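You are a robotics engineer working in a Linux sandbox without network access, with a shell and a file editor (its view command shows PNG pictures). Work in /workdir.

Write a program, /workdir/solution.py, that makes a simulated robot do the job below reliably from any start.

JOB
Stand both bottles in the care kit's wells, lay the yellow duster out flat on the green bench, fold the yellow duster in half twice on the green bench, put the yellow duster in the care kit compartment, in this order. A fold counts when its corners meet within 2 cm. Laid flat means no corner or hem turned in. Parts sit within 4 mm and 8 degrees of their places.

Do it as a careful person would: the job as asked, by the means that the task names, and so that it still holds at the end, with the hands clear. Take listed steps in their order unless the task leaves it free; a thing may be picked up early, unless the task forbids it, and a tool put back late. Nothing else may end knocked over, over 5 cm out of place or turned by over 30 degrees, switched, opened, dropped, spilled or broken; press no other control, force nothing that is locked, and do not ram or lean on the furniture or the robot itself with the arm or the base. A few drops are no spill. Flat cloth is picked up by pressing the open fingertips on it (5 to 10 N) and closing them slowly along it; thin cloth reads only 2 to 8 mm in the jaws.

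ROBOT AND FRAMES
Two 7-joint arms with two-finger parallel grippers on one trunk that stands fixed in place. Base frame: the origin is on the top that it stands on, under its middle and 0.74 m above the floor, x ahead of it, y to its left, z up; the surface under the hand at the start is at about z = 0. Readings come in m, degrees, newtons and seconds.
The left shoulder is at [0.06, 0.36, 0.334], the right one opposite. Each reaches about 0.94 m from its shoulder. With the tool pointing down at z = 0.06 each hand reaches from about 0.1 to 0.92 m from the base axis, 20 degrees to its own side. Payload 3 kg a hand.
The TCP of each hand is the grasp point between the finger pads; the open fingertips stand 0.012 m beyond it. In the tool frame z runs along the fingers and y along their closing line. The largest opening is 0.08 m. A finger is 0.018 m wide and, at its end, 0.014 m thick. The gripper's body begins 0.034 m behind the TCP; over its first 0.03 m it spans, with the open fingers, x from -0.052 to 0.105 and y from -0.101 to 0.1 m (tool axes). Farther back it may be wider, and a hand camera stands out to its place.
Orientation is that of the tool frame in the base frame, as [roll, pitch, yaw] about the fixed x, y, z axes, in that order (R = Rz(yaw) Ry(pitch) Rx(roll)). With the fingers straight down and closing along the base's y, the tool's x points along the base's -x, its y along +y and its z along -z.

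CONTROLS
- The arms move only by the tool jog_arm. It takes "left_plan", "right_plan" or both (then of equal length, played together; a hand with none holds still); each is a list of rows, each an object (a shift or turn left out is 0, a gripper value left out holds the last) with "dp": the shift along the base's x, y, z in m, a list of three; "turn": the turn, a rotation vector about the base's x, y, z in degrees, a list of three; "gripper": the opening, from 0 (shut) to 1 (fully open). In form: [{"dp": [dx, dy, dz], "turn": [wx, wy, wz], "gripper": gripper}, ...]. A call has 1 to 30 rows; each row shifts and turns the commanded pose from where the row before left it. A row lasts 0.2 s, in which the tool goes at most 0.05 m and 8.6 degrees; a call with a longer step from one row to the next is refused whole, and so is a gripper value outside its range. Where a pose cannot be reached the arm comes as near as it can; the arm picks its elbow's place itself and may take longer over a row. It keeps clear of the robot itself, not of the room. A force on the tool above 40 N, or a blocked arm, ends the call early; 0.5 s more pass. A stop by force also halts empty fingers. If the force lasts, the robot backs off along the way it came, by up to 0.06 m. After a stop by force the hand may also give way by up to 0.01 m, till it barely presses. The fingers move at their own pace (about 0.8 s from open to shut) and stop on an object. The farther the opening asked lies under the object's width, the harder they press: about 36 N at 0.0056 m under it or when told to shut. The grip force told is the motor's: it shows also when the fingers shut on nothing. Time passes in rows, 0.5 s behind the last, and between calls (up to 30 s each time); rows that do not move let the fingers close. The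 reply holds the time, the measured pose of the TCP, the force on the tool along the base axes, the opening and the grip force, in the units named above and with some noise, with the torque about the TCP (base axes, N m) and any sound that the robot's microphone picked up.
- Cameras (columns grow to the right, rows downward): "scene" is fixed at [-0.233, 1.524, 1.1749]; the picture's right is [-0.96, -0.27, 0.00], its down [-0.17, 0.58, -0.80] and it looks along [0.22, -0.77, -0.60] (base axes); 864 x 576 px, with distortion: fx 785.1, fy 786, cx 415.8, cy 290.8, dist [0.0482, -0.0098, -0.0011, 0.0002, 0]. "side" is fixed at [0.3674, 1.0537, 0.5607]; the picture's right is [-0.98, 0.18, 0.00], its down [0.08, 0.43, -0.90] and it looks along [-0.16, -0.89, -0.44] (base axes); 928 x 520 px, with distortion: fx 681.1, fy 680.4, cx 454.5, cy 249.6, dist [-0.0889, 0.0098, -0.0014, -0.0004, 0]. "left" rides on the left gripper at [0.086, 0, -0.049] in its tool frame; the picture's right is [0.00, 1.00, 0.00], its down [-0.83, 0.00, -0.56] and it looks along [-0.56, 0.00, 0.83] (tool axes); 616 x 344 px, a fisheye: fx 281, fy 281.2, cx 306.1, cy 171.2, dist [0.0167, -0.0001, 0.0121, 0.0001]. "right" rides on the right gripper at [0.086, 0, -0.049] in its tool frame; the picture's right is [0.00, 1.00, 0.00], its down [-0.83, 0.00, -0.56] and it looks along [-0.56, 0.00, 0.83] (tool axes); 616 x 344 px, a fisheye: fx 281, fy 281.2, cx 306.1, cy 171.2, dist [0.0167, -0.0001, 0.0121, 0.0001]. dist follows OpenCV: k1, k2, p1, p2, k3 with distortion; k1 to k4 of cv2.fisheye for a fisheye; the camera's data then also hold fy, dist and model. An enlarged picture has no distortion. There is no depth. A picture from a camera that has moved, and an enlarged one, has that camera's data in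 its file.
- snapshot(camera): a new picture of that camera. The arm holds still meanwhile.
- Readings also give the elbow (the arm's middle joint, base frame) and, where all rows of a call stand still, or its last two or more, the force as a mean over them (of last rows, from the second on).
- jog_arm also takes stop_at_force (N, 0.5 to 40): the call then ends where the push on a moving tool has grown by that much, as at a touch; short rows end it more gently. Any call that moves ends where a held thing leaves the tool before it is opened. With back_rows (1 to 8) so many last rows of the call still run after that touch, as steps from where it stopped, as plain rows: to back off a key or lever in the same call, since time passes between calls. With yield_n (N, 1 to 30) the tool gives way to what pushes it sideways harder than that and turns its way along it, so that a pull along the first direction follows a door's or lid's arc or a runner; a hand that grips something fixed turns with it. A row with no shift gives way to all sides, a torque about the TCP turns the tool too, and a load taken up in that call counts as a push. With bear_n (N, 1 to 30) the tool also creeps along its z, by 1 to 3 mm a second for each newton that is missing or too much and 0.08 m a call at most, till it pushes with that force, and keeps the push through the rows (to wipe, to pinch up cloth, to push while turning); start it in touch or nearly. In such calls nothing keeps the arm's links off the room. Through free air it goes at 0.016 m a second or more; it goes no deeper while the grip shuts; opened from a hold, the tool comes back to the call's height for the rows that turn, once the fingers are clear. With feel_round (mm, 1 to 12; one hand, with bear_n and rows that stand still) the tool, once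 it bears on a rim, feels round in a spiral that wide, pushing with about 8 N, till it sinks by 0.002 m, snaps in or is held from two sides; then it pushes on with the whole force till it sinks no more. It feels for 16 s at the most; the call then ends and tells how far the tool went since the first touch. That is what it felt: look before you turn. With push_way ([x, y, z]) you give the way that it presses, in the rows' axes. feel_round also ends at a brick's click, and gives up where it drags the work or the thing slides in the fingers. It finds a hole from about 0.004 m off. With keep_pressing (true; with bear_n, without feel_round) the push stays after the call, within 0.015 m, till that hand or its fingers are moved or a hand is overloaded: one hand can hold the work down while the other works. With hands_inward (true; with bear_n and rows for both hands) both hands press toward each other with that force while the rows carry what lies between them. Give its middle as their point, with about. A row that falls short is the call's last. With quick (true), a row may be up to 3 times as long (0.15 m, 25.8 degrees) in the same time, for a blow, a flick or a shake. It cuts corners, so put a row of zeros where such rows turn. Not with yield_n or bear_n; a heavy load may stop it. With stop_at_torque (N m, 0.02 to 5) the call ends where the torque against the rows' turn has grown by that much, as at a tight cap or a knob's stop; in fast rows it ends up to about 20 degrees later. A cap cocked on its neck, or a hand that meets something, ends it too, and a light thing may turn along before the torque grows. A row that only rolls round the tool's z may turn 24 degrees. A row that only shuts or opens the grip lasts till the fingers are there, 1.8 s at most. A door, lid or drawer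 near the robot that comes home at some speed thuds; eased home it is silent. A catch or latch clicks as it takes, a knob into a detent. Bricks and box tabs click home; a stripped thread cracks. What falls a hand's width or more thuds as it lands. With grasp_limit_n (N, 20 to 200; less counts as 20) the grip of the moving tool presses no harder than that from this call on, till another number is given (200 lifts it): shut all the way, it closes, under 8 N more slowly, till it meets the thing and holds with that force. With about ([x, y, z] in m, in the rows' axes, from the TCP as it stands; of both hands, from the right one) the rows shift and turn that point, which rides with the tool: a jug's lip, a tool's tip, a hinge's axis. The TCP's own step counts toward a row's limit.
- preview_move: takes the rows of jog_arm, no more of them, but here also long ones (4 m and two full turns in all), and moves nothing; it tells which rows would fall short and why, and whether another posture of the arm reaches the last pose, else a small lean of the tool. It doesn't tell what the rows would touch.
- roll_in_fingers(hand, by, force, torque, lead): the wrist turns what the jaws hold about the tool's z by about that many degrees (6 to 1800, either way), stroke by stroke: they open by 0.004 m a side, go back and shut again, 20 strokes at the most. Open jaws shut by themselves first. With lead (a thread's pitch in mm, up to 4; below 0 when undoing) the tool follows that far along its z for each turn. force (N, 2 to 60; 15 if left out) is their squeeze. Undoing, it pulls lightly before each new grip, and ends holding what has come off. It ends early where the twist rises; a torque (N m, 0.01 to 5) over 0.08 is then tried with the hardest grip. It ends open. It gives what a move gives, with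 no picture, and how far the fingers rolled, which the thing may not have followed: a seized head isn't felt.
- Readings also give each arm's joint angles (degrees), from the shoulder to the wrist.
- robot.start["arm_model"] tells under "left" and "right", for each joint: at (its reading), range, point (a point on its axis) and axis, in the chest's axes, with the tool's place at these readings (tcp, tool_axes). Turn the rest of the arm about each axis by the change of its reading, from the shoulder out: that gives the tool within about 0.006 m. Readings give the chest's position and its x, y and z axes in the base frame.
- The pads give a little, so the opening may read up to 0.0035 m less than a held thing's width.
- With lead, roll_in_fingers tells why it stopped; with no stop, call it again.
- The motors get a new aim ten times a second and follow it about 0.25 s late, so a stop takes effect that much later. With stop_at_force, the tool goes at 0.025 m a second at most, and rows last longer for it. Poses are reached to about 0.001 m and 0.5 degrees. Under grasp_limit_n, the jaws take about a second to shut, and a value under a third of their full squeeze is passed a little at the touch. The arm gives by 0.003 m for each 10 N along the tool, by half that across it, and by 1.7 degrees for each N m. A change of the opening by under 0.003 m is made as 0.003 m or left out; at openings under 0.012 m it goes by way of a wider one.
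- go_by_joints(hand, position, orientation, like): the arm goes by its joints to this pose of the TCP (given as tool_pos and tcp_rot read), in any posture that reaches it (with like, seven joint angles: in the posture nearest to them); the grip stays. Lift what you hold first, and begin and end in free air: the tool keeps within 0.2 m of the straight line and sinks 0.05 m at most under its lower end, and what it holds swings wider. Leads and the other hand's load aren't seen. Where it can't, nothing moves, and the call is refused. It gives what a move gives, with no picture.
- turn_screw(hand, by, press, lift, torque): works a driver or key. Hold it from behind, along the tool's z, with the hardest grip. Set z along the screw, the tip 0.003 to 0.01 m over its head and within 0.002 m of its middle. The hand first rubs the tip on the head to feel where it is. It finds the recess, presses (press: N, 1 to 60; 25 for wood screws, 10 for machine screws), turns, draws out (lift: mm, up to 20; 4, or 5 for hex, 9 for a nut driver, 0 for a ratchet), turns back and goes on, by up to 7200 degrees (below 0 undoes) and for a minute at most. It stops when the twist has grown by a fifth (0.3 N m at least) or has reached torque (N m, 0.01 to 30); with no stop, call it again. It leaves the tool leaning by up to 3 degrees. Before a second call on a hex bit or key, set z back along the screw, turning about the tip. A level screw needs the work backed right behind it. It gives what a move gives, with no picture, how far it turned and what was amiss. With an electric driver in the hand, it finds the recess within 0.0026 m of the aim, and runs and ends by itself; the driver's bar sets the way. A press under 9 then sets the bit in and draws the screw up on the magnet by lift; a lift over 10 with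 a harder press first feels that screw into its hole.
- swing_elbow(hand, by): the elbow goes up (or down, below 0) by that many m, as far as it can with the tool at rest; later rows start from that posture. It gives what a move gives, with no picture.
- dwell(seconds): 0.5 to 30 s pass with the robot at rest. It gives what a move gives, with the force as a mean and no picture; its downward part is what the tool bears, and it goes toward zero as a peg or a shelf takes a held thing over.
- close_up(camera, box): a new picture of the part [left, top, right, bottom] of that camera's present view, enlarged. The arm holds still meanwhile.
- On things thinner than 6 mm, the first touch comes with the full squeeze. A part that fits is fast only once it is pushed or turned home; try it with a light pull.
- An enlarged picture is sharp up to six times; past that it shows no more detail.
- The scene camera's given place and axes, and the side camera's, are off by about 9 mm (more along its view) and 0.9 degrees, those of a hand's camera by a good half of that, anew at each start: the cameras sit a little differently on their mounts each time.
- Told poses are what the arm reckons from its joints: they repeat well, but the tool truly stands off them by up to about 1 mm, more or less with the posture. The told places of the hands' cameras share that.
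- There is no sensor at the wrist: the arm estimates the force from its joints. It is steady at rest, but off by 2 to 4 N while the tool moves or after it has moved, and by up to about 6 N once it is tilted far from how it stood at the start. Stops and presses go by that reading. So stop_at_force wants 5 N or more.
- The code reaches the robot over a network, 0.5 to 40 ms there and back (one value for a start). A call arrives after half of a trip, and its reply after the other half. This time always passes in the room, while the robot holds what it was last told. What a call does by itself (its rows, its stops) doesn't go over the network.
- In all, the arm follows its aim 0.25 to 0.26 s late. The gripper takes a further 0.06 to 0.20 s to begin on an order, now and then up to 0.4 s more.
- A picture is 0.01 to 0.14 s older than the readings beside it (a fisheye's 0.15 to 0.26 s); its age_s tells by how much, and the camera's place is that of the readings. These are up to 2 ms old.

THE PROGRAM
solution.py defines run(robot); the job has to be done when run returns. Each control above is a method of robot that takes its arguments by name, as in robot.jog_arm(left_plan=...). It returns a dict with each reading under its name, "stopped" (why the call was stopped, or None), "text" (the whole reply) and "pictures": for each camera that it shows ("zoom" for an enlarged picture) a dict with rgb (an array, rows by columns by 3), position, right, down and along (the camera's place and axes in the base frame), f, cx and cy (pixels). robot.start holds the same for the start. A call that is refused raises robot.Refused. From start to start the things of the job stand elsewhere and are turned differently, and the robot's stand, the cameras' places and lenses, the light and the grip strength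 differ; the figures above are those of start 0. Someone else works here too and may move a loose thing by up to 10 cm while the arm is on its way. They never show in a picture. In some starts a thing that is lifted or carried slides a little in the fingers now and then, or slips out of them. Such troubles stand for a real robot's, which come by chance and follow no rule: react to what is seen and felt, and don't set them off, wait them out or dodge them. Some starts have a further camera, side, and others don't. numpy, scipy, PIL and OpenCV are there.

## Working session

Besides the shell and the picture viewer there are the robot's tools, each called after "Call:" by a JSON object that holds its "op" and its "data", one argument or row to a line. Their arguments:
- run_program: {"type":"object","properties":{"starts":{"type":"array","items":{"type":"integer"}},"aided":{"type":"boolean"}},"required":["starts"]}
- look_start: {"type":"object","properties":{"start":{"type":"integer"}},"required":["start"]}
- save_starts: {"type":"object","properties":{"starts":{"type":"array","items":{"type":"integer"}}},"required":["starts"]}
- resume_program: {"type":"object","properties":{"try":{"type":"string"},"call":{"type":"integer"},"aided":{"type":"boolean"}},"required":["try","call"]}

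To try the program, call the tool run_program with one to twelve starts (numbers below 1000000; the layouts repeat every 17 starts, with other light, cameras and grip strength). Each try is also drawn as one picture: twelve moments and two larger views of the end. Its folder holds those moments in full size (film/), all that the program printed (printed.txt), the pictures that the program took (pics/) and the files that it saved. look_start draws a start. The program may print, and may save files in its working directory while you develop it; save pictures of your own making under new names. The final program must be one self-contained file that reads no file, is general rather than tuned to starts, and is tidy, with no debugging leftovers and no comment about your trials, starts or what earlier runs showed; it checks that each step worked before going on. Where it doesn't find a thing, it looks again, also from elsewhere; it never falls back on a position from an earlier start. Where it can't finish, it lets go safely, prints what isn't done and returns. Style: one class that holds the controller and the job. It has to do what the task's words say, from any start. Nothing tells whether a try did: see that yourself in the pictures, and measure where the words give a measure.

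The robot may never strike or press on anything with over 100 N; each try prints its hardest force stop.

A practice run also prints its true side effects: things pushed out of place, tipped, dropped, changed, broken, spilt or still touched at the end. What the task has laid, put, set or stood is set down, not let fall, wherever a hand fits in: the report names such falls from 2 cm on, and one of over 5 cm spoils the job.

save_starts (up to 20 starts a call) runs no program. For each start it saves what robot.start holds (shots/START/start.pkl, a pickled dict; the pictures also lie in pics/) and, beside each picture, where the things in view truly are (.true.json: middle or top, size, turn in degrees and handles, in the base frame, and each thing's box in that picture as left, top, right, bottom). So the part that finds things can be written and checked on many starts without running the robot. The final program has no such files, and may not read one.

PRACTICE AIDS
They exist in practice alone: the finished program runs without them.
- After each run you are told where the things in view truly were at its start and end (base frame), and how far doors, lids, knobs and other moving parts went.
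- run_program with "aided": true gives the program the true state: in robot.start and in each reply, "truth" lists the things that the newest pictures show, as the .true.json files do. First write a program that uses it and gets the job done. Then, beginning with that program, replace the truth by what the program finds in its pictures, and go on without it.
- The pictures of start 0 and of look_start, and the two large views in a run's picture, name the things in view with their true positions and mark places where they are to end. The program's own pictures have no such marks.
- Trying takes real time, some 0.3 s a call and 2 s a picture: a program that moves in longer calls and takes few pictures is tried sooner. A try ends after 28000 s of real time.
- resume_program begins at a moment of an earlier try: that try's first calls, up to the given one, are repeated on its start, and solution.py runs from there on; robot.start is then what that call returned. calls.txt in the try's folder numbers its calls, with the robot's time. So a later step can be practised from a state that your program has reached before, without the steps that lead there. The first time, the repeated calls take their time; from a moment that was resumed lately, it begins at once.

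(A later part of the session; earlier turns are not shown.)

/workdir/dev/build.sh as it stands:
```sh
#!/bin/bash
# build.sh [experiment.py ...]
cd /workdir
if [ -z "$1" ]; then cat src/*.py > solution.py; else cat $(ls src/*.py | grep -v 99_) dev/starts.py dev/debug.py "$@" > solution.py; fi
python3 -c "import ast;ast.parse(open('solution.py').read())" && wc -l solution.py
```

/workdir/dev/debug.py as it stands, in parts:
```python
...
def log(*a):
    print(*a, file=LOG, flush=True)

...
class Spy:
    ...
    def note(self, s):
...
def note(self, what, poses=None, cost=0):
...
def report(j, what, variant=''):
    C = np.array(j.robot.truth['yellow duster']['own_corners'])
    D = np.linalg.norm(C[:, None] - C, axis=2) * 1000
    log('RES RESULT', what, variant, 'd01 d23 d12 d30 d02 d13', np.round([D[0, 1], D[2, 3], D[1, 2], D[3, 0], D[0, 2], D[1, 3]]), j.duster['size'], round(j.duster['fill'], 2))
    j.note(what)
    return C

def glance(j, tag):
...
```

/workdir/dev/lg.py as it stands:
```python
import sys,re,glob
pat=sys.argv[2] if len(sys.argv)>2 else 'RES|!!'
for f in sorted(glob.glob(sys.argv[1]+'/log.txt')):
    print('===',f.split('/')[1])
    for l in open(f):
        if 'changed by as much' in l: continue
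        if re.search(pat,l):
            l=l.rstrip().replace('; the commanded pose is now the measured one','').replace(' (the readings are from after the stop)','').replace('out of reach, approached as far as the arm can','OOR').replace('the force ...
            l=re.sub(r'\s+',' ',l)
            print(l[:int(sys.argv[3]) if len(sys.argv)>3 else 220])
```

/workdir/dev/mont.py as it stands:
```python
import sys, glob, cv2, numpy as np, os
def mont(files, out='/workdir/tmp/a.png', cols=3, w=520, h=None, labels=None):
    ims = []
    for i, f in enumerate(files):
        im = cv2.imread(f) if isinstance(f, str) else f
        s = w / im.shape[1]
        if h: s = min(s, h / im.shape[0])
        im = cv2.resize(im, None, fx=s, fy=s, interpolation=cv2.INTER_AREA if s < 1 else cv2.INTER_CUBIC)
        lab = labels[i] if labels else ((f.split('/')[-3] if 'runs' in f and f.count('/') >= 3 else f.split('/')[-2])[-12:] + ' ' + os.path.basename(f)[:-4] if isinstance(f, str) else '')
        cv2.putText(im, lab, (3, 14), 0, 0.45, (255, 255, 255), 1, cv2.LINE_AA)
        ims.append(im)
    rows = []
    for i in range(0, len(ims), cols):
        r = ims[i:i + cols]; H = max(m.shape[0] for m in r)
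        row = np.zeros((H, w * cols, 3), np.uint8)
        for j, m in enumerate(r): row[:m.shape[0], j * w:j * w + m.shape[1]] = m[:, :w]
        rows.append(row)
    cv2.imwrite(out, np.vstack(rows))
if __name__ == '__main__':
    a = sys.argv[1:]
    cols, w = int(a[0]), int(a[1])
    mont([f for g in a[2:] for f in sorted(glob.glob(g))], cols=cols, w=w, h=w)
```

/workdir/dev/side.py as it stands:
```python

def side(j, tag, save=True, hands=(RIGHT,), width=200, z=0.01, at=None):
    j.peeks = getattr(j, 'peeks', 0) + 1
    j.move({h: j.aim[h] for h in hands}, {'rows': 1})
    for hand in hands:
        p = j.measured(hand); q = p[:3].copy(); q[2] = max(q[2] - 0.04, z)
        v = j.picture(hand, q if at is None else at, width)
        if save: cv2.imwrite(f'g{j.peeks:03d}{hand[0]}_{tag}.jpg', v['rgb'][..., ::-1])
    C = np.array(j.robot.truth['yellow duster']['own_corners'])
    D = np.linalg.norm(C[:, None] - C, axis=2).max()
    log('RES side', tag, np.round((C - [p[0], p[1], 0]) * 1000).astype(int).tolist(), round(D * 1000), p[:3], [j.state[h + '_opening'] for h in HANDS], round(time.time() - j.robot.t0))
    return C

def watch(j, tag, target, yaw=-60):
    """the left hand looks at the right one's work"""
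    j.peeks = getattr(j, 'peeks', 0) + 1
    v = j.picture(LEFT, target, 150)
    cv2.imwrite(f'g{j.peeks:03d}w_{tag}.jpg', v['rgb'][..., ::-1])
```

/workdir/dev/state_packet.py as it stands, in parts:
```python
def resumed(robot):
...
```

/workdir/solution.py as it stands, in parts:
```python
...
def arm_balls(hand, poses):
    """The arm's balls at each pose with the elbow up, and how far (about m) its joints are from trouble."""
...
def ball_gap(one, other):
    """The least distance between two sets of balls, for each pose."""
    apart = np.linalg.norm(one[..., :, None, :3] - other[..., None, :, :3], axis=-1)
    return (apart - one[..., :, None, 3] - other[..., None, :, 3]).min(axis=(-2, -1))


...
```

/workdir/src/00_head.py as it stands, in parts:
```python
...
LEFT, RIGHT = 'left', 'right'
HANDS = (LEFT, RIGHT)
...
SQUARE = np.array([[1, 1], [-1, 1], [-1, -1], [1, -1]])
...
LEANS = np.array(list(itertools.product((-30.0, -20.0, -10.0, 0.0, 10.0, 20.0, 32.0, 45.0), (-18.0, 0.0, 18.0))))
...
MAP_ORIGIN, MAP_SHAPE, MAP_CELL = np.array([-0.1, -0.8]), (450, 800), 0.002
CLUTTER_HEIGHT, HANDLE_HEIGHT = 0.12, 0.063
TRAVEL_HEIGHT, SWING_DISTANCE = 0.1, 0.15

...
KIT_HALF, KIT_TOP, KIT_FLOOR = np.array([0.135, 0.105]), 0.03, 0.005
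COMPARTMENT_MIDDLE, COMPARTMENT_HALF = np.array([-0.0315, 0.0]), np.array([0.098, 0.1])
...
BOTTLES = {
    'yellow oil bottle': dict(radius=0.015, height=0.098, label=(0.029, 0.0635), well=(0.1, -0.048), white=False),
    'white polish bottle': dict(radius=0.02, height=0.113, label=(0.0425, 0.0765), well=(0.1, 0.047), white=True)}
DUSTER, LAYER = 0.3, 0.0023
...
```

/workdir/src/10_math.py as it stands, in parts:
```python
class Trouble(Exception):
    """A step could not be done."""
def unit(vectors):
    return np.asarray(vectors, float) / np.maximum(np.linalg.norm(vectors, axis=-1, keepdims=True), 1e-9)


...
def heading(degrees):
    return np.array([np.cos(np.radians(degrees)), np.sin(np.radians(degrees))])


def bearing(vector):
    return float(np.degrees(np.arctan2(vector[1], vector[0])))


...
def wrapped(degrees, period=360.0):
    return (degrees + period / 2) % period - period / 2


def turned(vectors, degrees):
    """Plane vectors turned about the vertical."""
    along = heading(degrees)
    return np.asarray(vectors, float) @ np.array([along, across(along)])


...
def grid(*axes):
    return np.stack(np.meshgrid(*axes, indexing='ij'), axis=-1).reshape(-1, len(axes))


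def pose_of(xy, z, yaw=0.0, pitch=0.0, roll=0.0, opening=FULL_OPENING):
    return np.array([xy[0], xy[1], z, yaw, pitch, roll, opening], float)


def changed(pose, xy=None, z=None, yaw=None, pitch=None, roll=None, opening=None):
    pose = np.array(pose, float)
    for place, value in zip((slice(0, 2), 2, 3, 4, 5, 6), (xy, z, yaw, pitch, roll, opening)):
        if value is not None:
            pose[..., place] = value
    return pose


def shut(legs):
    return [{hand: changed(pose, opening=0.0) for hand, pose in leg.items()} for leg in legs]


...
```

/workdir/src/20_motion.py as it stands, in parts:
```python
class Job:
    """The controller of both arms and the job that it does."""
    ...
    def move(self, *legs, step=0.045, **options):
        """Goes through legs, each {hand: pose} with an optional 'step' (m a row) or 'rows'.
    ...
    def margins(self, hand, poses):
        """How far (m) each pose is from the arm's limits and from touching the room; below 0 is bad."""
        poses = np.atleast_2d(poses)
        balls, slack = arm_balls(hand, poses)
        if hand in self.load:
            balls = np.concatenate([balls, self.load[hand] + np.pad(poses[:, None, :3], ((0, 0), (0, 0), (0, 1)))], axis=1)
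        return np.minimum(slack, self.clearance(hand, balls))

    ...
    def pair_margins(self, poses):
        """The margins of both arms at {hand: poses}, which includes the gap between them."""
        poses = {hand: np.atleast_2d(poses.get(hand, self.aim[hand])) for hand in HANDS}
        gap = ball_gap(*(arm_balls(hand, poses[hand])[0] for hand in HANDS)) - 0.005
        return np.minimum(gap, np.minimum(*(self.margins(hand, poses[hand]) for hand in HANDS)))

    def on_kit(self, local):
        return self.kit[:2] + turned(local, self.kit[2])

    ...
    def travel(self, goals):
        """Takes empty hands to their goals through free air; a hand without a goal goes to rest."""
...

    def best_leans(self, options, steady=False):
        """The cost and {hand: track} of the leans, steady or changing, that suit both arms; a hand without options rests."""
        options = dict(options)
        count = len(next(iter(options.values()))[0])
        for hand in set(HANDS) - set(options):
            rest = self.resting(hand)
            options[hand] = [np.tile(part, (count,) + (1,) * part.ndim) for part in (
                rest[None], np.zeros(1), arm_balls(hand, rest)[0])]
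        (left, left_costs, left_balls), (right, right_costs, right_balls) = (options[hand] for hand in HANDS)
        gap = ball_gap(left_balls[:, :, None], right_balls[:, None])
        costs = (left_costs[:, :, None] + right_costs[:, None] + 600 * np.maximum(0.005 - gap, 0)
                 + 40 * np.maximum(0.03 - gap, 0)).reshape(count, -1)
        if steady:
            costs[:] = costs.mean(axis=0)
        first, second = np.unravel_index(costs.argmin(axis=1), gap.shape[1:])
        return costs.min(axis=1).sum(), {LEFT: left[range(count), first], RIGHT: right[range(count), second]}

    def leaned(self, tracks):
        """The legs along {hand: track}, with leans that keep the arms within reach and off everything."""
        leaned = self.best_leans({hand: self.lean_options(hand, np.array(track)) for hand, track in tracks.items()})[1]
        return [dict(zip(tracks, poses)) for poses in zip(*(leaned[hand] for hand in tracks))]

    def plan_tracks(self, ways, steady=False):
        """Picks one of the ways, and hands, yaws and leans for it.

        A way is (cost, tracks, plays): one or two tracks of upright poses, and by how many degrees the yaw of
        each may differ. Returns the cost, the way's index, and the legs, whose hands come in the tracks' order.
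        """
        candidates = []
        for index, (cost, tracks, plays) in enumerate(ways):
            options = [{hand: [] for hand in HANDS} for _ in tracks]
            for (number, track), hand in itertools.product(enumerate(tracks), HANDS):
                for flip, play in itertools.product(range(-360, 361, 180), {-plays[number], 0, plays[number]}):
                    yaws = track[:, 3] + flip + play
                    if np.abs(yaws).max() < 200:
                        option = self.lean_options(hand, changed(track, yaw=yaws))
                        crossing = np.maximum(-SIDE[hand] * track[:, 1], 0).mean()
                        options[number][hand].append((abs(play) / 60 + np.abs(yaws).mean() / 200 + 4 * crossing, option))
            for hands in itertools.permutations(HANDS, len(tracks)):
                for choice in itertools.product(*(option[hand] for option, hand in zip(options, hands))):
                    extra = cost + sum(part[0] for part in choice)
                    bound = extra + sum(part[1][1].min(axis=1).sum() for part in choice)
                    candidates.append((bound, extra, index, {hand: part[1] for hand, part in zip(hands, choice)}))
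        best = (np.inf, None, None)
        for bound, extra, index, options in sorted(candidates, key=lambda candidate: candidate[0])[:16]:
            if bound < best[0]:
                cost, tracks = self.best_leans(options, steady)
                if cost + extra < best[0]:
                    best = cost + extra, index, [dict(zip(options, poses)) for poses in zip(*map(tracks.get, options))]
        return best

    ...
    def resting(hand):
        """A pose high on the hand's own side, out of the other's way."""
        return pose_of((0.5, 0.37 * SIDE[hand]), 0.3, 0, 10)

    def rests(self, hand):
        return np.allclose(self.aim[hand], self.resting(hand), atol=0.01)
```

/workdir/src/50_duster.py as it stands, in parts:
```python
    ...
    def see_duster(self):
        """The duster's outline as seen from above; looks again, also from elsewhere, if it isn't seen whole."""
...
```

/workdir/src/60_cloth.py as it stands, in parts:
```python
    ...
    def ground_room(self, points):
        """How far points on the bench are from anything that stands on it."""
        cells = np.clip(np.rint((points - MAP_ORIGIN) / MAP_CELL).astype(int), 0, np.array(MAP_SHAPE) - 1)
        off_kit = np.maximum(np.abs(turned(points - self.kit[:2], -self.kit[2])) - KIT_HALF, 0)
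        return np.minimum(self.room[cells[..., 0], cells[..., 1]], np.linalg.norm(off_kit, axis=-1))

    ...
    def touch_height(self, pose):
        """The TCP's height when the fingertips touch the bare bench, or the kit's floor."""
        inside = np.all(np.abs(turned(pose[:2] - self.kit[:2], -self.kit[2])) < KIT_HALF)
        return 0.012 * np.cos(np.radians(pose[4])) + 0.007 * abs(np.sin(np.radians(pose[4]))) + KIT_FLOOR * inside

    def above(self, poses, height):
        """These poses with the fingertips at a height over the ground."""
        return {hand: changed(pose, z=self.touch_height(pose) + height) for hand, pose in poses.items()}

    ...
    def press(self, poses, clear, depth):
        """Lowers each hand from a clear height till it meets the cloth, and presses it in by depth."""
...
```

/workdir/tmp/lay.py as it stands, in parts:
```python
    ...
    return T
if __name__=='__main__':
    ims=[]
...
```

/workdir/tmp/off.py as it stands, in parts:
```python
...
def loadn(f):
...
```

```bash
cd /workdir; cat > src/80_stow.py <<'E'

    # ------------------------------------------------------------------ putting the duster away

    def slide_way(self, packet, goal, turn):
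        """The cost and the (x, y, turn) stops of a way on which the folded duster slides clear of everything."""
        start, rim = packet['middle'], packet['frame'] - packet['middle']
        rim = np.concatenate([rim, (rim + np.roll(rim, 1, axis=0)) / 2])
        vias = grid(*(mean + np.arange(-5, 6) * 0.04 for mean in (start + goal) / 2), [0, turn / 2, turn])
        share = np.linspace(0, 1, 7)[:, None, None]
        first, last = np.append(start, 0), np.append(goal, turn)
        stops = np.concatenate([first + (vias - first) * share[:-1], vias + (last - vias) * share])
        angles = np.radians(stops[..., 2, None, None])
        points = stops[..., None, :2] + np.cos(angles) * rim + np.sin(angles) * rim[:, ::-1] * [-1, 1]
        lack = np.maximum(0.015 - self.ground_room(points).min(axis=-1), 0)
        costs = 100 * lack.sum(axis=0) + 2 * np.linalg.norm(np.diff(stops[..., :2], axis=0), axis=-1).sum(axis=0)
        return costs.min(), stops[::2, np.argmin(costs)]

    def slide(self, stops, yaw):
        """Presses open fingertips on the folded duster's middle and slides it through (x, y, turn) stops."""
        track = np.array([pose_of(stop[:2], 0.02, yaw + stop[2], opening=0.06) for stop in stops])
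        cost, _, legs = self.plan_tracks([(0, [changed(track, yaw=track[:, 3] + angle)], [0]) for angle in (0, 45, 90, 135)], steady=True)
        self.note('slide', legs[0], cost)
        self.travel(self.above(legs[0], 0.045))
        (hand, pressed), = self.press(legs[0], 0.025, 0.0008).items()
        self.move(*({hand: changed(leg[hand], z=pressed[2])} for leg in legs[1:]), step=0.02)
        self.glance('slid')
        self.move({hand: changed(self.aim[hand], z=TRAVEL_HEIGHT)})
        self.duster_place = self.aim[hand][:2]

    def entry(self, angle):
        """For the folded duster coming from this side of the kit: where its middle waits, and where the drag ends."""
        middle, outward = COMPARTMENT_MIDDLE - [0.012 * abs(np.sin(np.radians(angle))), 0], heading(angle)
        diamond = turned(SQUARE * DUSTER / 4, angle + 45)
        diamond = np.concatenate([diamond + (np.roll(diamond, 1, axis=0) - diamond) * share for share in (0, 0.25, 0.5, 0.75)])
        back = next(back for back in np.arange(0.15, 0.4, 0.005)
                    if (np.abs(middle + back * outward + diamond) - KIT_HALF).max(axis=1).min() > 0.035)
        ahead = min(0.085, *((COMPARTMENT_HALF - 0.03) / np.maximum(np.abs(outward), 0.01)))
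        return self.on_kit(middle + back * outward), self.on_kit(middle - ahead * outward)

    @staticmethod
    def drag_track(tip, forward, end):
        """The track on which the jaws take the folded duster's closed corner and draw it over the kit's rim."""
        start = tip - BEAK * forward
        stops = ((start, 0.014), (start + 0.012 * forward, 0.055), ((start + end) / 2, 0.055), (end - 0.04 * forward, 0.05), (end, 0.026))
        return np.array([pose_of(xy, z, bearing(forward), opening=0.078 if z < 0.02 else 0.04) for xy, z in stops])

    def put_away(self, packet, closed):
        """Slides the folded duster next to the kit, its closed corner first, and draws it into the compartment."""
        ways, courses = [], []
        for angle in self.V['angles']:
            forward, (waiting, end) = -heading(angle + self.kit[2]), self.entry(angle)
            cost, stops = self.slide_way(packet, waiting, wrapped(bearing(forward) - bearing(closed)))
            ways.append((cost + abs(wrapped(angle - 45, 90)) / 30, [self.drag_track(waiting + 0.113 * forward, forward, end)], [0]))
            courses.append((stops, forward, end))
        cost, index, _ = self.plan_tracks(ways, steady=True)
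        stops, forward, end = courses[index]
        log('RES entry', self.V['angles'][index], cost, ways[index][0])
        self.slide(stops, bearing(closed))
        packet = self.see_duster()
        tip = max(packet['frame'], key=lambda corner: corner @ forward)
        cost, _, legs = self.plan_tracks([(0, [self.drag_track(tip, unit(tip - packet['middle']), end)], [0])], steady=True)
        self.note('drag', legs[0], cost)
        self.travel(self.above(legs[0], 0.045))
        pressed = self.press(legs[0], 0.012, 0.0)
        (hand, pose), = pressed.items()
        self.move(*({hand: changed(pose, opening=opening)} for opening in (0.06, 0.045, 0.03, 0.015, 0.0)), {'rows': 2})
        self.glance('pinched')
        self.move(shut(legs)[1], step=0.012)
        self.glance('lifted')
        self.move(shut(legs)[2], step=0.015)
        self.glance('rim')
        self.move(*shut(legs[3:]), step=0.015)
        self.glance('in')
        self.move({hand: changed(self.aim[hand], opening=0.04)}, {'rows': 1}, {hand: changed(self.aim[hand], z=TRAVEL_HEIGHT, opening=0.04)})
        self.duster_place = self.on_kit(COMPARTMENT_MIDDLE)

    def settle(self, packet):
        """Slides the folded duster squarely into the compartment's middle."""
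        turn = wrapped(self.kit[2] - bearing(packet['frame'][1] - packet['frame'][0]), 90)
        self.slide(np.linspace([*packet['middle'], 0], [*self.on_kit(COMPARTMENT_MIDDLE), turn], 3), self.kit[2] - turn)
E
sed -i 's/^PINCH, PINCH_INSET, FINGER_HALF = .*/&\nBEAK = 0.028/' src/00_head.py
cat > dev/e_put.py <<'E'
Job.glance = lambda j, tag: side(j, tag, hands=[h for h in HANDS if not j.rests(h)][-1:], save=tag != 'slid', width=330)

def run(robot):
    j = resumed(robot); j.V = dict(angles=[270])
    d = j.see_duster(); C = report(j, 'before')
    O = C[:, :2].mean(axis=0)
    j.put_away(d, unit(d['middle'] - O))
    d = j.see_duster(); report(j, 'PUT')
    j.settle(d)
    d = j.see_duster(); report(j, 'SET')
E
dev/build.sh dev/state_packet.py dev/side.py dev/e_put.py
```

```text
1602 solution.py
```

Call:
{"op": "resume_program", "data": {
  "try": "054_start13",
  "call": 266,
  "aided": true
}}

```text
start 13: the program crashed; ended at 449 s after 15 calls; force stops 0; side effects: none; picture: runs/058_start13/film.png
truly, at the start (base frame, m): wooden care kit middle [0.302, -0.543, 0.015], turned -167.0 degrees; white polish bottle middle [0.425, -0.246, 0.057], turned 151.0 degrees; yellow oil bottle middle [0.258, -0.317, 0.049], turned -66.0 degrees; yellow duster middle [0.426, 0.201, 0.023], its own corners [[0.376, 0.192, 0.001], [0.466, 0.11, 0.001], [0.397, 0.157, 0.022], [0.382, 0.324, 0.001]], 18% lying open; green bench top [0.338, -0.09, 0.0], turned 90.0 degrees; care kit compartment top [0.333, -0.536, 0.005], turned -167.0 degrees; hand brush middle [0.67, -0.11, 0.039], turned -86.0 degrees; small enamel tin middle [0.675, 0.3, 0.036], turned -120.0 degrees; wood stain tin middle [0.66, 0.41, 0.059], turned -80.0 degrees
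truly, at the end (base frame, m): wooden care kit middle [0.304, -0.544, 0.015], turned -167.0 degrees; white polish bottle middle [0.217, -0.612, 0.062], turned 151.0 degrees; yellow oil bottle middle [0.196, -0.52, 0.054], turned -76.0 degrees; yellow duster middle [0.288, -0.285, 0.003], its own corners [[0.264, -0.189, 0.007], [0.26, -0.185, 0.001], [0.258, -0.183, 0.006], [0.266, -0.18, 0.006]], 27% lying open; green bench top [0.338, -0.09, 0.0], turned 90.0 degrees; care kit compartment top [0.335, -0.537, 0.005], turned -167.0 degrees; wood stain tin middle [0.66, 0.41, 0.059], turned -80.0 degrees; small enamel tin middle [0.675, 0.3, 0.036], turned -120.0 degrees
Traceback (most recent call last):
  File "solution.py", line 1599, in run
    j.put_away(d, unit(d['middle'] - O))
    ~~~~~~~~~~^^^^^^^^^^^^^^^^^^^^^^^^^^
  File "solution.py", line 1440, in put_away
    self.travel(self.above(legs[0], 0.045))
    ~~~~~~~~~~~^^^^^^^^^^^^^^^^^^^^^^^^^^^^
  File "solution.py", line 488, in travel
    for hand, pose, joints in self.swings(self.parted(goals), barred):
                              ~~~~~~~~~~~^^^^^^^^^^^^^^^^^^^^^^^^^^^^
  File "solution.py", line 459, in swings
    raise Trouble('a pose is out of reach')
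<run_path>.Trouble: a pose is out of reach
```

```bash
cd /workdir; python3 dev/lg.py 'runs/058_start*' 'RES|!!|touch' 200 | head -40; rm -f tmp/a.png; python3 dev/mont.py 5 280 'runs/058_start13/[gn]*.jpg'
```

```text
=== 058_start13
RES RESULT before d01 d23 d12 d30 d02 d13 [ 9. 9. 5. 10. 8. 9.] [0.164 0.165] 0.95
RES note 1 before 0 0.285 0.27 call 2 rt 5
RES entry 270 72.10753267043795 2.135286643149251
RES note 2 slide 2.6 0.285 0.27 call 2 rt 5
touch {'left': np.float64(0.0045)}
RES side slid [[-23, 100, 7], [-27, 104, 1], [-29, 106, 6], [-21, 109, 6]] 9 [ 0.287 -0.289 0.017] [0.06, 0.0798] 39
RES note 3 drag 72.2 0.285 0.27 call 15 rt 49
```

View /workdir/tmp/a.png

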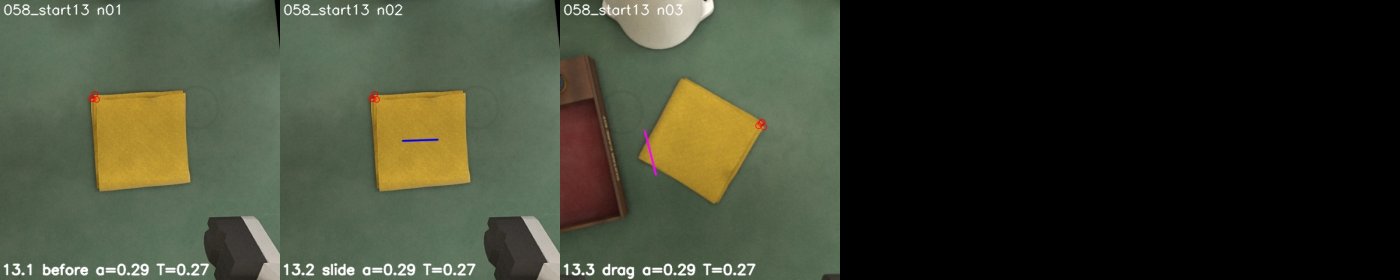

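```bash
cd /workdir; python3 - <<'E'
s=open('src/20_motion.py').read()
a=s.index('    def best_leans'); b=s.index('    def leaned')
s=s[:a]+'''    def best_leans(self, options, stiffness=0.005):
        """The cost and {hand: track} of the leans that suit both arms; a hand without options rests.

        Each degree by which a lean changes along the way costs as much as stiffness.
        """
        options = dict(options)
        count = len(next(iter(options.values()))[0])
        for hand in set(HANDS) - set(options):
            rest = self.resting(hand)
            options[hand] = [np.tile(part, (count,) + (1,) * part.ndim) for part in (
                rest[None], np.zeros(1), arm_balls(hand, rest)[0])]
        (left, left_costs, left_balls), (right, right_costs, right_balls) = (options[hand] for hand in HANDS)
        gap = ball_gap(left_balls[:, :, None], right_balls[:, None])
        costs = (left_costs[:, :, None] + right_costs[:, None] + 600 * np.maximum(0.005 - gap, 0)
                 + 40 * np.maximum(0.03 - gap, 0)).reshape(count, -1)
        pairs = np.array(np.unravel_index(np.arange(costs.shape[1]), gap.shape[1:]))
        change = stiffness * sum(np.abs(LEANS[:, None] - LEANS).sum(axis=2)[np.ix_(picks, picks)] for picks in pairs)
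        for stop in range(1, count):
            costs[stop] += (costs[stop - 1] + change).min(axis=1)
        path = [np.argmin(costs[-1])]
        for stop in reversed(range(count - 1)):
            path.insert(0, np.argmin(costs[stop] + change[path[0]]))
        return costs[-1].min(), {LEFT: left[range(count), pairs[0, path]], RIGHT: right[range(count), pairs[1, path]]}

'''+s[b:]
s=s.replace("def plan_tracks(self, ways, steady=False):","def plan_tracks(self, ways, stiffness=0.005):").replace("self.best_leans(options, steady)","self.best_leans(options, stiffness)")
open('src/20_motion.py','w').write(s)
for f in ('src/70_fold.py','src/80_stow.py'):
    s=open(f).read().replace('steady=True','STEADY'); open(f,'w').write(s)
s=open('src/00_head.py').read().replace("TRAVEL_HEIGHT, SWING_DISTANCE = 0.1, 0.15","TRAVEL_HEIGHT, SWING_DISTANCE, STEADY = 0.1, 0.15, 100.0"); open('src/00_head.py','w').write(s)
s=open('src/80_stow.py').read()
a=s.index('    @staticmethod\n    def drag_track'); b=s.index("        self.slide(stops, bearing(closed))")
s=s[:a]+'''    def drag_ways(self, tip, forward, end, cost=0.0):
        """Ways on which the jaws take the folded duster's closed corner and draw it over the kit's rim."""
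        start = tip - BEAK * forward
        stops = ((start, 0.014, 0), (start + 0.015 * forward, 0.055, 0), (0.6 * start + 0.4 * end, 0.055, 1),
                 (end - 0.06 * forward, 0.055, 1), (end, 0.034, 1))
        return [(cost + abs(twist) / 20, [np.array([
            pose_of(xy, z, bearing(forward) + twist * share, opening=0.078 if z < 0.02 else 0.03) for xy, z, share in stops])], [0])
            for twist in (0, -45, 45)]

    def plan_entry(self, packet, closed):
        """The stops of the slide, and the direction and the end of the drag, that get the duster into the kit."""
        ways, courses = [], []
        for angle, farther in itertools.product(self.V['angles'], (0.0, 0.1)):
            forward, (waiting, end) = -heading(angle + self.kit[2]), self.entry(angle)
            waiting = waiting - farther * forward
            cost, stops = self.slide_way(packet, waiting, wrapped(bearing(forward) - bearing(closed)))
            if cost < 30:
                cost += abs(wrapped(angle - 45, 90)) / 30 + 10 * farther
                ways += self.drag_ways(waiting + 0.113 * forward, forward, end, cost)
                courses += [(stops, forward, end)] * 3
        cost, index, legs = self.plan_tracks(ways, 0.02)
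        log('RES entry', round(wrapped(bearing(-courses[index][1]) - self.kit[2])), round(cost, 1), round(ways[index][0], 1), [(h, [l[h][3:6].round().tolist() for l in legs[::2]], legs[0][h][:2]) for h in legs[0]])
        return courses[index]

    def put_away(self, packet, closed):
        """Slides the folded duster next to the kit, its closed corner first, and draws it into the compartment."""
        stops, forward, end = self.plan_entry(packet, closed)
'''+s[b:]
s=s.replace("self.plan_tracks([(0, [self.drag_track(tip, unit(tip - packet['middle']), end)], [0])], STEADY)","self.plan_tracks(self.drag_ways(tip, unit(tip - packet['middle']), end), 0.02)")
open('src/80_stow.py','w').write(s)
E
sed -i 's/angles=\[270\]/angles=range(60, 301, 15)/' dev/e_put.py
dev/build.sh dev/state_packet.py dev/side.py dev/e_put.py
cat > tmp/t2.py <<'E'
from off import *
import solution
solution.log=lambda *a: print(*a)
def layouts():
    for i in range(17):
        f=(glob.glob(f'/workdir/runs/017_start{i}/n01.pkl')+glob.glob(f'/workdir/runs/013_start{i}/n01.pkl'))[0]
        j,d,raw=loadn(f)
        j.bottles={n:(j.on_kit(b['well']),KIT_FLOOR) for n,b in BOTTLES.items()}
        yield i,j
if __name__=='__main__':
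  for i,j in layouts():
    j.V=dict(angles=range(60,301,15))
    m=np.array([0.32,0.1 if i!=15 else 0.14]); packet=dict(middle=m,frame=m+SQUARE*0.081)
    t=time.time(); print(i,end=' ')
    stops,f,end=j.plan_entry(packet,unit([1,1]))
    track = np.array([pose_of(stop[:2], 0.02, 45 + stop[2], opening=0.06) for stop in stops])
    c,_,legs=j.plan_tracks([(0, [changed(track, yaw=track[:, 3] + angle)], [0]) for angle in (0, 45, 90, 135)], STEADY)
    mid=j.on_kit(COMPARTMENT_MIDDLE); turn=wrapped(j.kit[2]-bearing(f)-45,90)
    track = np.array([pose_of(mid, 0.02, j.kit[2]-turn*s, opening=0.06) for s in (1,0.5,0)])
    c2,_,legs2=j.plan_tracks([(0, [changed(track, yaw=track[:, 3] + angle)], [0]) for angle in (0, 45, 90, 135)], STEADY)
    print('     slide',round(c,1),list(legs[0]),'settle',round(c2,1),list(legs2[0]),round(time.time()-t,1))
E
cd tmp && python3 t2.py 2>&1 | sed 's/array//g; s/\.0,/,/g; s/\.0\]/]/g' | cut -c1-200
```

```text
1618 solution.py
0 RES entry 60 3.9 2.0 [('right', [[68, 10, 0], [68, 32, 0], [68, 32, 0]], ([ 0.427, -0.185]))]
     slide 2.3 ['right'] settle 3.1 ['right'] 1.8
1 RES entry 90 6.8 3.0 [('right', [[93, 20, 0], [93, -20, 0], [93, 32, 0]], ([ 0.396, -0.214]))]
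     slide 2.5 ['left'] settle 0.9 ['right'] 1.8
2 RES entry -120 3.9 2.7 [('right', [[-7, 10, 0], [-7, 10, 0], [-7, 32, 0]], ([ 0.527, -0.447]))]
     slide 113.7 ['right'] settle 3.1 ['right'] 1.9
3 RES entry 90 12.0 5.0 [('left', [[-96, 10, 0], [-51, 10, -18], [-51, -10, 18]], ([ 0.264, -0.088]))]
     slide 3.7 ['right'] settle 2.3 ['left'] 1.8
4 RES entry -105 10.8 3.6 [('right', [[-22, 10, 0], [-22, 10, 0], [-22, 45, 0]], ([ 0.428, -0.54 ]))]
     slide 39.6 ['right'] settle 17.4 ['right'] 1.8
5 RES entry -150 7.1 4.7 [('left', [[-68, 0, 0], [-113, 0, 0], [-113, -10, -18]], ([ 0.21 , -0.175]))]
     slide 12.2 ['left'] settle 1.5 ['left'] 1.5
6 RES entry -120 2.9 1.1 [('right', [[58, 10, 0], [58, 32, 0], [58, 32, 0]], ([ 0.436, -0.218]))]
     slide 2.7 ['right'] settle 3.0 ['right'] 1.5
7 RES entry 120 3.3 0.9 [('left', [[55, 10, 0], [55, 20, 0], [55, 32, 0]], ([ 0.396, -0.135]))]
     slide 2.4 ['right'] settle 1.3 ['left'] 1.5
8 RES entry 60 9.6 1.9 [('right', [[91, 20, 0], [91, 45, -18], [91, -20, -18]], ([ 0.265, -0.162]))]
     slide 7.3 ['left'] settle 17.5 ['right'] 1.6
9 RES entry -150 5.0 0.9 [('right', [[-76, 20, 0], [-76, 32, 18], [-76, 0, 18]], ([ 0.265, -0.184]))]
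     slide 3.3 ['left'] settle 8.5 ['left'] 1.5
10 RES entry 165 11.3 1.5 [('right', [[91, 20, 0], [91, 32, -18], [91, 32, -18]], ([ 0.288, -0.228]))]
     slide 2.5 ['left'] settle 17.5 ['right'] 1.5
11 RES entry -60 8.8 1.9 [('right', [[89, 20, 0], [89, 10, -18], [89, 32, 0]], ([ 0.374, -0.178]))]
     slide 2.4 ['right'] settle 3.0 ['right'] 1.5
12 RES entry 105 5.5 1.9 [('left', [[-163, 10, 0], [-163, 0, 0], [-163, -10, 0]], ([ 0.452, -0.272]))]
     slide 48.9 ['left'] settle 1.4 ['left'] 1.5
13 RES entry -105 4.5 1.9 [('right', [[-92, 20, 0], [-92, 0, 18], [-92, 0, 18]], ([ 0.351, -0.363]))]
     slide 26.5 ['right'] settle 3.1 ['right'] 1.4
14 RES entry -60 3.7 1.4 [('right', [[55, 20, 0], [55, 20, -18], [55, 20, -18]], ([ 0.436, -0.255]))]
     slide 42.0 ['right'] settle 3.1 ['right'] 1.5
15 RES entry -135 1.6 0.2 [('right', [[130, 10, 0], [130, 10, 0], [130, 20, 0]], ([0.305, 0.016]))]
     slide 2.5 ['right'] settle 0.6 ['left'] 1.5
16 RES entry -60 20.3 3.9 [('right', [[-1, 10, 0], [-1, 10, -18], [-1, 45, -18]], ([ 0.445, -0.419]))]
     slide 44.6 ['right'] settle 17.4 ['right'] 1.5
```

```bash
cd /workdir; python3 - <<'E'
s=open('src/80_stow.py').read()
a=s.index('    def slide(self'); b=s.index('    def entry')
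s=s[:a]+'''    def plan_stroke(self, stops):
        """The legs on which one hand slides the folded duster through as many of the stops as it can."""
        for count in range(len(stops), 1, -1):
            track = np.array([pose_of(stop[:2], 0.02, stop[2], opening=0.06) for stop in stops[:count]])
            legs = self.plan_tracks([(0, [changed(track, yaw=track[:, 3] + angle)], [0]) for angle in range(0, 180, 20)], 0.1)[2]
            if self.feasible(legs):
                return legs
        raise Trouble('the folded duster cannot be slid to the kit')

    def slide(self, stops):
        """Presses open fingertips on the folded duster's middle and slides it through (x, y, turn) stops."""
        while len(stops) > 1:
            legs = self.plan_stroke(stops)
            self.note('slide', legs[0], len(legs))
            self.travel(self.above(legs[0], 0.045))
            (hand, pressed), = self.press(legs[0], 0.025, 0.0008).items()
            self.move(*(self.above(leg, pressed[2] - self.touch_height(pressed)) for leg in legs[1:]), step=0.02)
            self.glance('slid')
            self.duster_place = self.aim[hand][:2]
            self.move({hand: changed(self.aim[hand], z=TRAVEL_HEIGHT)})
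            stops = stops[len(legs) - 1:]

'''+s[b:]
s=s.replace("self.slide(stops, bearing(closed))","self.slide(stops)").replace("turn], 3), self.kit[2] - turn)","turn], 3))")
open('src/80_stow.py','w').write(s)
s=open('src/20_motion.py').read()
s=s.replace('''    def on_kit(self''','''    def feasible(self, legs):
        """Whether the arms reach these legs without touching anything."""
        return self.pair_margins({hand: [leg.get(hand, self.resting(hand)) for leg in legs] for hand in HANDS}).min() > -0.002

    def on_kit(self''')
open('src/20_motion.py','w').write(s)
s=open('tmp/t2.py').read()
a=s.index("    track = np.array([pose_of(stop")
s=s[:a]+'''    out=[]
    mid=j.on_kit(COMPARTMENT_MIDDLE); turn=wrapped(j.kit[2]-bearing(f)-45,90)
    for st in (stops,np.linspace([*(mid-0.02*f),0],[*mid,turn],3)):
      try:
        while len(st)>1:
            legs=j.plan_stroke(st); st=st[len(legs)-1:]; (h,)=legs[0]; out.append((h[0],len(legs),[int(l[h][4]) for l in legs]))
      except Trouble: out.append(('FAIL',st[:2].round(2).tolist()))
    print('     ',out,round(time.time()-t,1))
'''
open('tmp/t2.py','w').write(s)
E
dev/build.sh dev/state_packet.py dev/side.py dev/e_put.py; cd tmp && python3 t2.py 2>&1 | grep -v "RES entry" | cut -c1-200
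```

```text
1632 solution.py
      [('r', 7, [10, 10, 10, 10, 10, 10, 10]), ('r', 3, [20, 20, 20])] 1.5
      [('r', 7, [10, 10, 10, 10, 10, 10, 10]), ('r', 3, [10, 10, 10])] 1.5
      [('r', 3, [10, 10, 10]), ('FAIL', [[0.44, -0.06, 0.0], [0.51, -0.14, 0.0]]), ('r', 3, [20, 20, 20])] 2.3
      [('r', 7, [10, 10, 10, 10, 10, 10, 10]), ('l', 3, [0, 0, 0])] 1.5
      [('r', 7, [10, 10, 10, -20, -10, -10, -10]), ('r', 3, [20, 20, 32])] 1.5
      [('l', 7, [10, 10, 10, 10, 10, 10, -10]), ('l', 3, [0, 0, 0])] 1.5
      [('r', 7, [10, 10, 10, 10, 10, 10, 10]), ('r', 3, [20, 20, 20])] 1.5
      [('r', 7, [10, 10, 10, 10, 10, 10, 10]), ('l', 3, [0, 0, 0])] 1.5
      [('l', 7, [10, 10, 10, 10, 10, 10, 10]), ('r', 3, [32, 32, 32])] 1.6
      [('l', 7, [10, 10, 10, 10, 10, 10, 10]), ('l', 3, [10, 10, 20])] 1.6
      [('l', 7, [10, 10, 10, 10, 10, 10, 10]), ('l', 3, [-10, -10, -10])] 1.6
      [('r', 7, [10, 10, 10, 10, 10, 10, 10]), ('r', 3, [20, 20, 20])] 1.6
      [('r', 5, [0, 0, 0, 0, 10]), ('FAIL', [[0.41, 0.0, 50.69], [0.47, -0.12, 101.38]]), ('l', 3, [0, 0, 0])] 2.0
      [('l', 7, [20, 20, 20, -10, -10, 0, 10]), ('r', 3, [20, 20, 20])] 1.6
      [('l', 7, [20, 10, -20, -20, -30, -20, -20]), ('r', 3, [20, 20, 20])] 1.6
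      [('r', 7, [0, 0, 0, 0, 10, 10, 10]), ('l', 3, [0, 0, 0])] 1.7
      [('r', 7, [10, 10, 10, 10, 10, 32, -20]), ('r', 3, [32, 32, 32])] 1.7
```

Call:
{"op": "resume_program", "data": {
  "try": "054_start13",
  "call": 266,
  "aided": true
}}

```text
start 13: the program ran to its end; ended at 495 s after 51 calls; force stops 0; side effects: none; picture: runs/059_start13/film.png
truly, at the start (base frame, m): wooden care kit middle [0.302, -0.543, 0.015], turned -167.0 degrees; white polish bottle middle [0.425, -0.246, 0.057], turned 151.0 degrees; yellow oil bottle middle [0.258, -0.317, 0.049], turned -66.0 degrees; yellow duster middle [0.426, 0.201, 0.023], its own corners [[0.376, 0.192, 0.001], [0.466, 0.11, 0.001], [0.397, 0.157, 0.022], [0.382, 0.324, 0.001]], 18% lying open; green bench top [0.338, -0.09, 0.0], turned 90.0 degrees; care kit compartment top [0.333, -0.536, 0.005], turned -167.0 degrees; hand brush middle [0.67, -0.11, 0.039], turned -86.0 degrees; small enamel tin middle [0.675, 0.3, 0.036], turned -120.0 degrees; wood stain tin middle [0.66, 0.41, 0.059], turned -80.0 degrees
truly, at the end (base frame, m): wooden care kit middle [0.304, -0.544, 0.015], turned -167.0 degrees; white polish bottle middle [0.217, -0.612, 0.062], turned 151.0 degrees; yellow oil bottle middle [0.196, -0.52, 0.054], turned -76.0 degrees; yellow duster middle [0.334, -0.533, 0.008], its own corners [[0.383, -0.448, 0.012], [0.39, -0.439, 0.006], [0.39, -0.44, 0.01], [0.394, -0.446, 0.01]], 26% lying open; green bench top [0.338, -0.09, 0.0], turned 90.0 degrees; care kit compartment top [0.335, -0.537, 0.005], turned -167.0 degrees; wood stain tin middle [0.66, 0.41, 0.059], turned -80.0 degrees; small enamel tin middle [0.675, 0.3, 0.036], turned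 -120.0 degrees
```

```bash
cd /workdir; python3 dev/lg.py 'runs/059_start*' 'RES|!!|touch' 200 | head -40; rm -f tmp/a.png; python3 dev/mont.py 5 280 'runs/059_start13/[gn]*.jpg'
```

```text
=== 059_start13
RES RESULT before d01 d23 d12 d30 d02 d13 [ 9. 9. 5. 10. 8. 9.] [0.164 0.165] 0.95
RES note 1 before 0 0.285 0.27 call 2 rt 4
RES entry -135 2.9 0.7 [('right', [[58.0, 20.0, 0.0], [58.0, 20.0, 0.0], [58.0, 32.0, 0.0]], ([ 0.45 , -0.359]))]
RES note 2 slide 7 0.285 0.27 call 2 rt 5
touch {'right': np.float64(0.0041)}
RES side slid [[54, 89, 7], [53, 95, 1], [54, 97, 6], [61, 93, 5]] 9 [ 0.494 -0.286 0.018] [0.08, 0.0598] 63
RES note 3 drag 2.2 0.285 0.27 call 17 rt 73
touch {'right': np.float64(0.0008)}
RES side pinched [[94, 161, 6], [95, 167, 1], [96, 169, 4], [101, 165, 5]] 8 [ 0.451 -0.362 0.015] [0.08, 0.0032] 99
RES side lifted [[88, 149, 6], [89, 155, 1], [90, 157, 4], [95, 153, 5]] 8 [ 0.443 -0.374 0.055] [0.08, 0.0032] 112
RES side rim [[90, 148, 6], [92, 154, 1], [92, 157, 4], [98, 153, 5]] 9 [ 0.39 -0.459 0.055] [0.08, 0.0032] 126
RES side in [[98, 156, 11], [104, 165, 6], [104, 164, 9], [108, 158, 10]] 12 [ 0.298 -0.606 0.034] [0.08, 0.0032] 155
RES RESULT PUT d01 d23 d12 d30 d02 d13 [13. 7. 4. 10. 10. 10.] [0.164 0.17 ] 0.92
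RES note 4 PUT 0 0.285 0.26 call 39 rt 170
RES note 5 slide 3 0.285 0.26 call 39 rt 170
touch {'right': np.float64(0.0041)}
RES side slid [[48, 88, 12], [55, 97, 6], [55, 96, 10], [59, 90, 10]] 13 [ 0.335 -0.536 0.023] [0.08, 0.06] 199
RES RESULT SET d01 d23 d12 d30 d02 d13 [13. 7. 4. 11. 11. 9.] [0.165 0.169] 0.93
RES note 6 SET 0 0.29 0.26 call 51 rt 208
```

View /workdir/tmp/a.png

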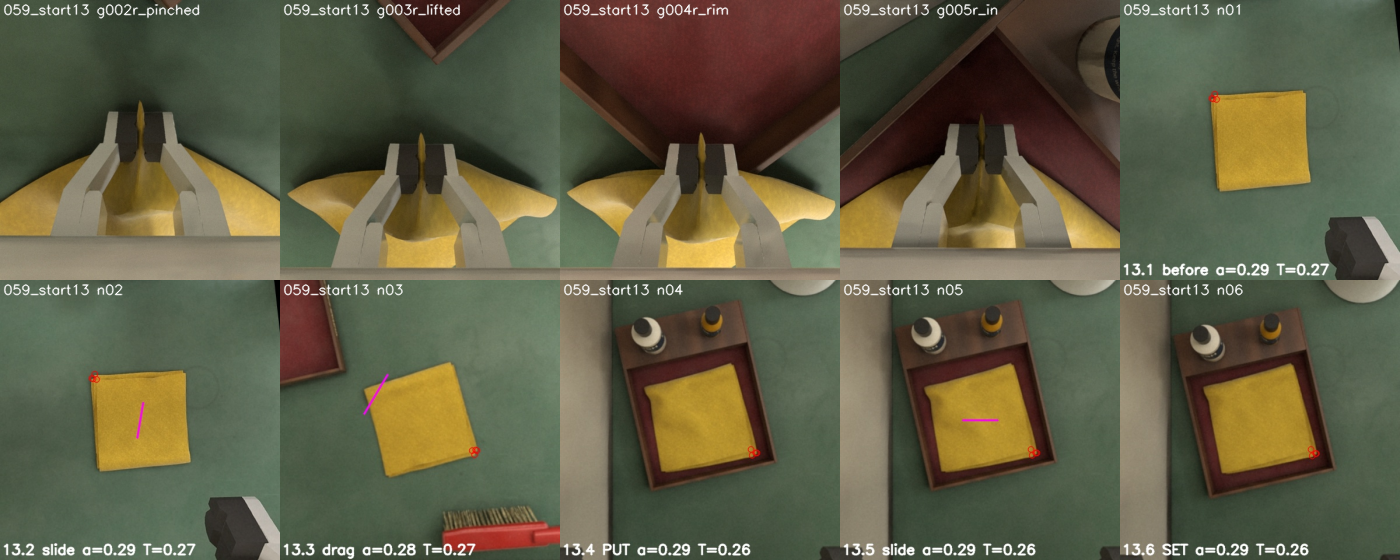

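```bash
cd /workdir/tmp; cat > t3.py <<'E'
from t2 import *
ims=[]
for i,j in layouts():
    im=cv2.cvtColor((np.clip(j.room/0.12,0,1)*200+55*(j.room>0)).astype(np.uint8),cv2.COLOR_GRAY2BGR)
    px=lambda p: tuple(int(v) for v in ((np.asarray(p)-MAP_ORIGIN)/MAP_CELL)[::-1])
    cv2.polylines(im,[np.array([px(p) for p in j.on_kit(SQUARE*KIT_HALF)])],True,(0,0,255),2)
    for p,_ in j.bottles.values(): cv2.circle(im,px(p),9,(255,0,0),-1)
    cv2.line(im,px((j.walls[0],-0.8)),px((j.walls[0],0.8)),(0,160,0),2)
    ims.append(im[30:,40:680])
    if i in (2,12):
        p={2:(0.51,-0.14),12:(0.47,-0.12)}[i]
        print(i,j.walls,j.ground_room(np.array(p)),[(y,j.margins(RIGHT,[pose_of(p,0.02,y,pi,0,0.06) for pi in (-10,0,10,20)]).round(3).tolist()) for y in (-60,0,60)])
mont(ims,cols=6,w=230,labels=[str(i) for i in range(17)])
E
rm -f a.png; python3 t3.py
```

```text
2 (np.float64(0.732), np.float64(-0.5800000000000001)) 0.0143890380859375 [(-60, [-0.02, -0.032, -0.036, -0.036]), (0, [-0.036, -0.036, -0.03, -0.02]), (60, [-0.025, -0.017, -0.025, -0.025])]
12 (np.float64(0.73), np.float64(-0.5800000000000001)) 0.0187835693359375 [(-60, [-0.028, -0.026, -0.036, -0.036]), (0, [-0.036, -0.036, -0.032, -0.023]), (60, [-0.028, -0.023, -0.025, -0.022])]
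```

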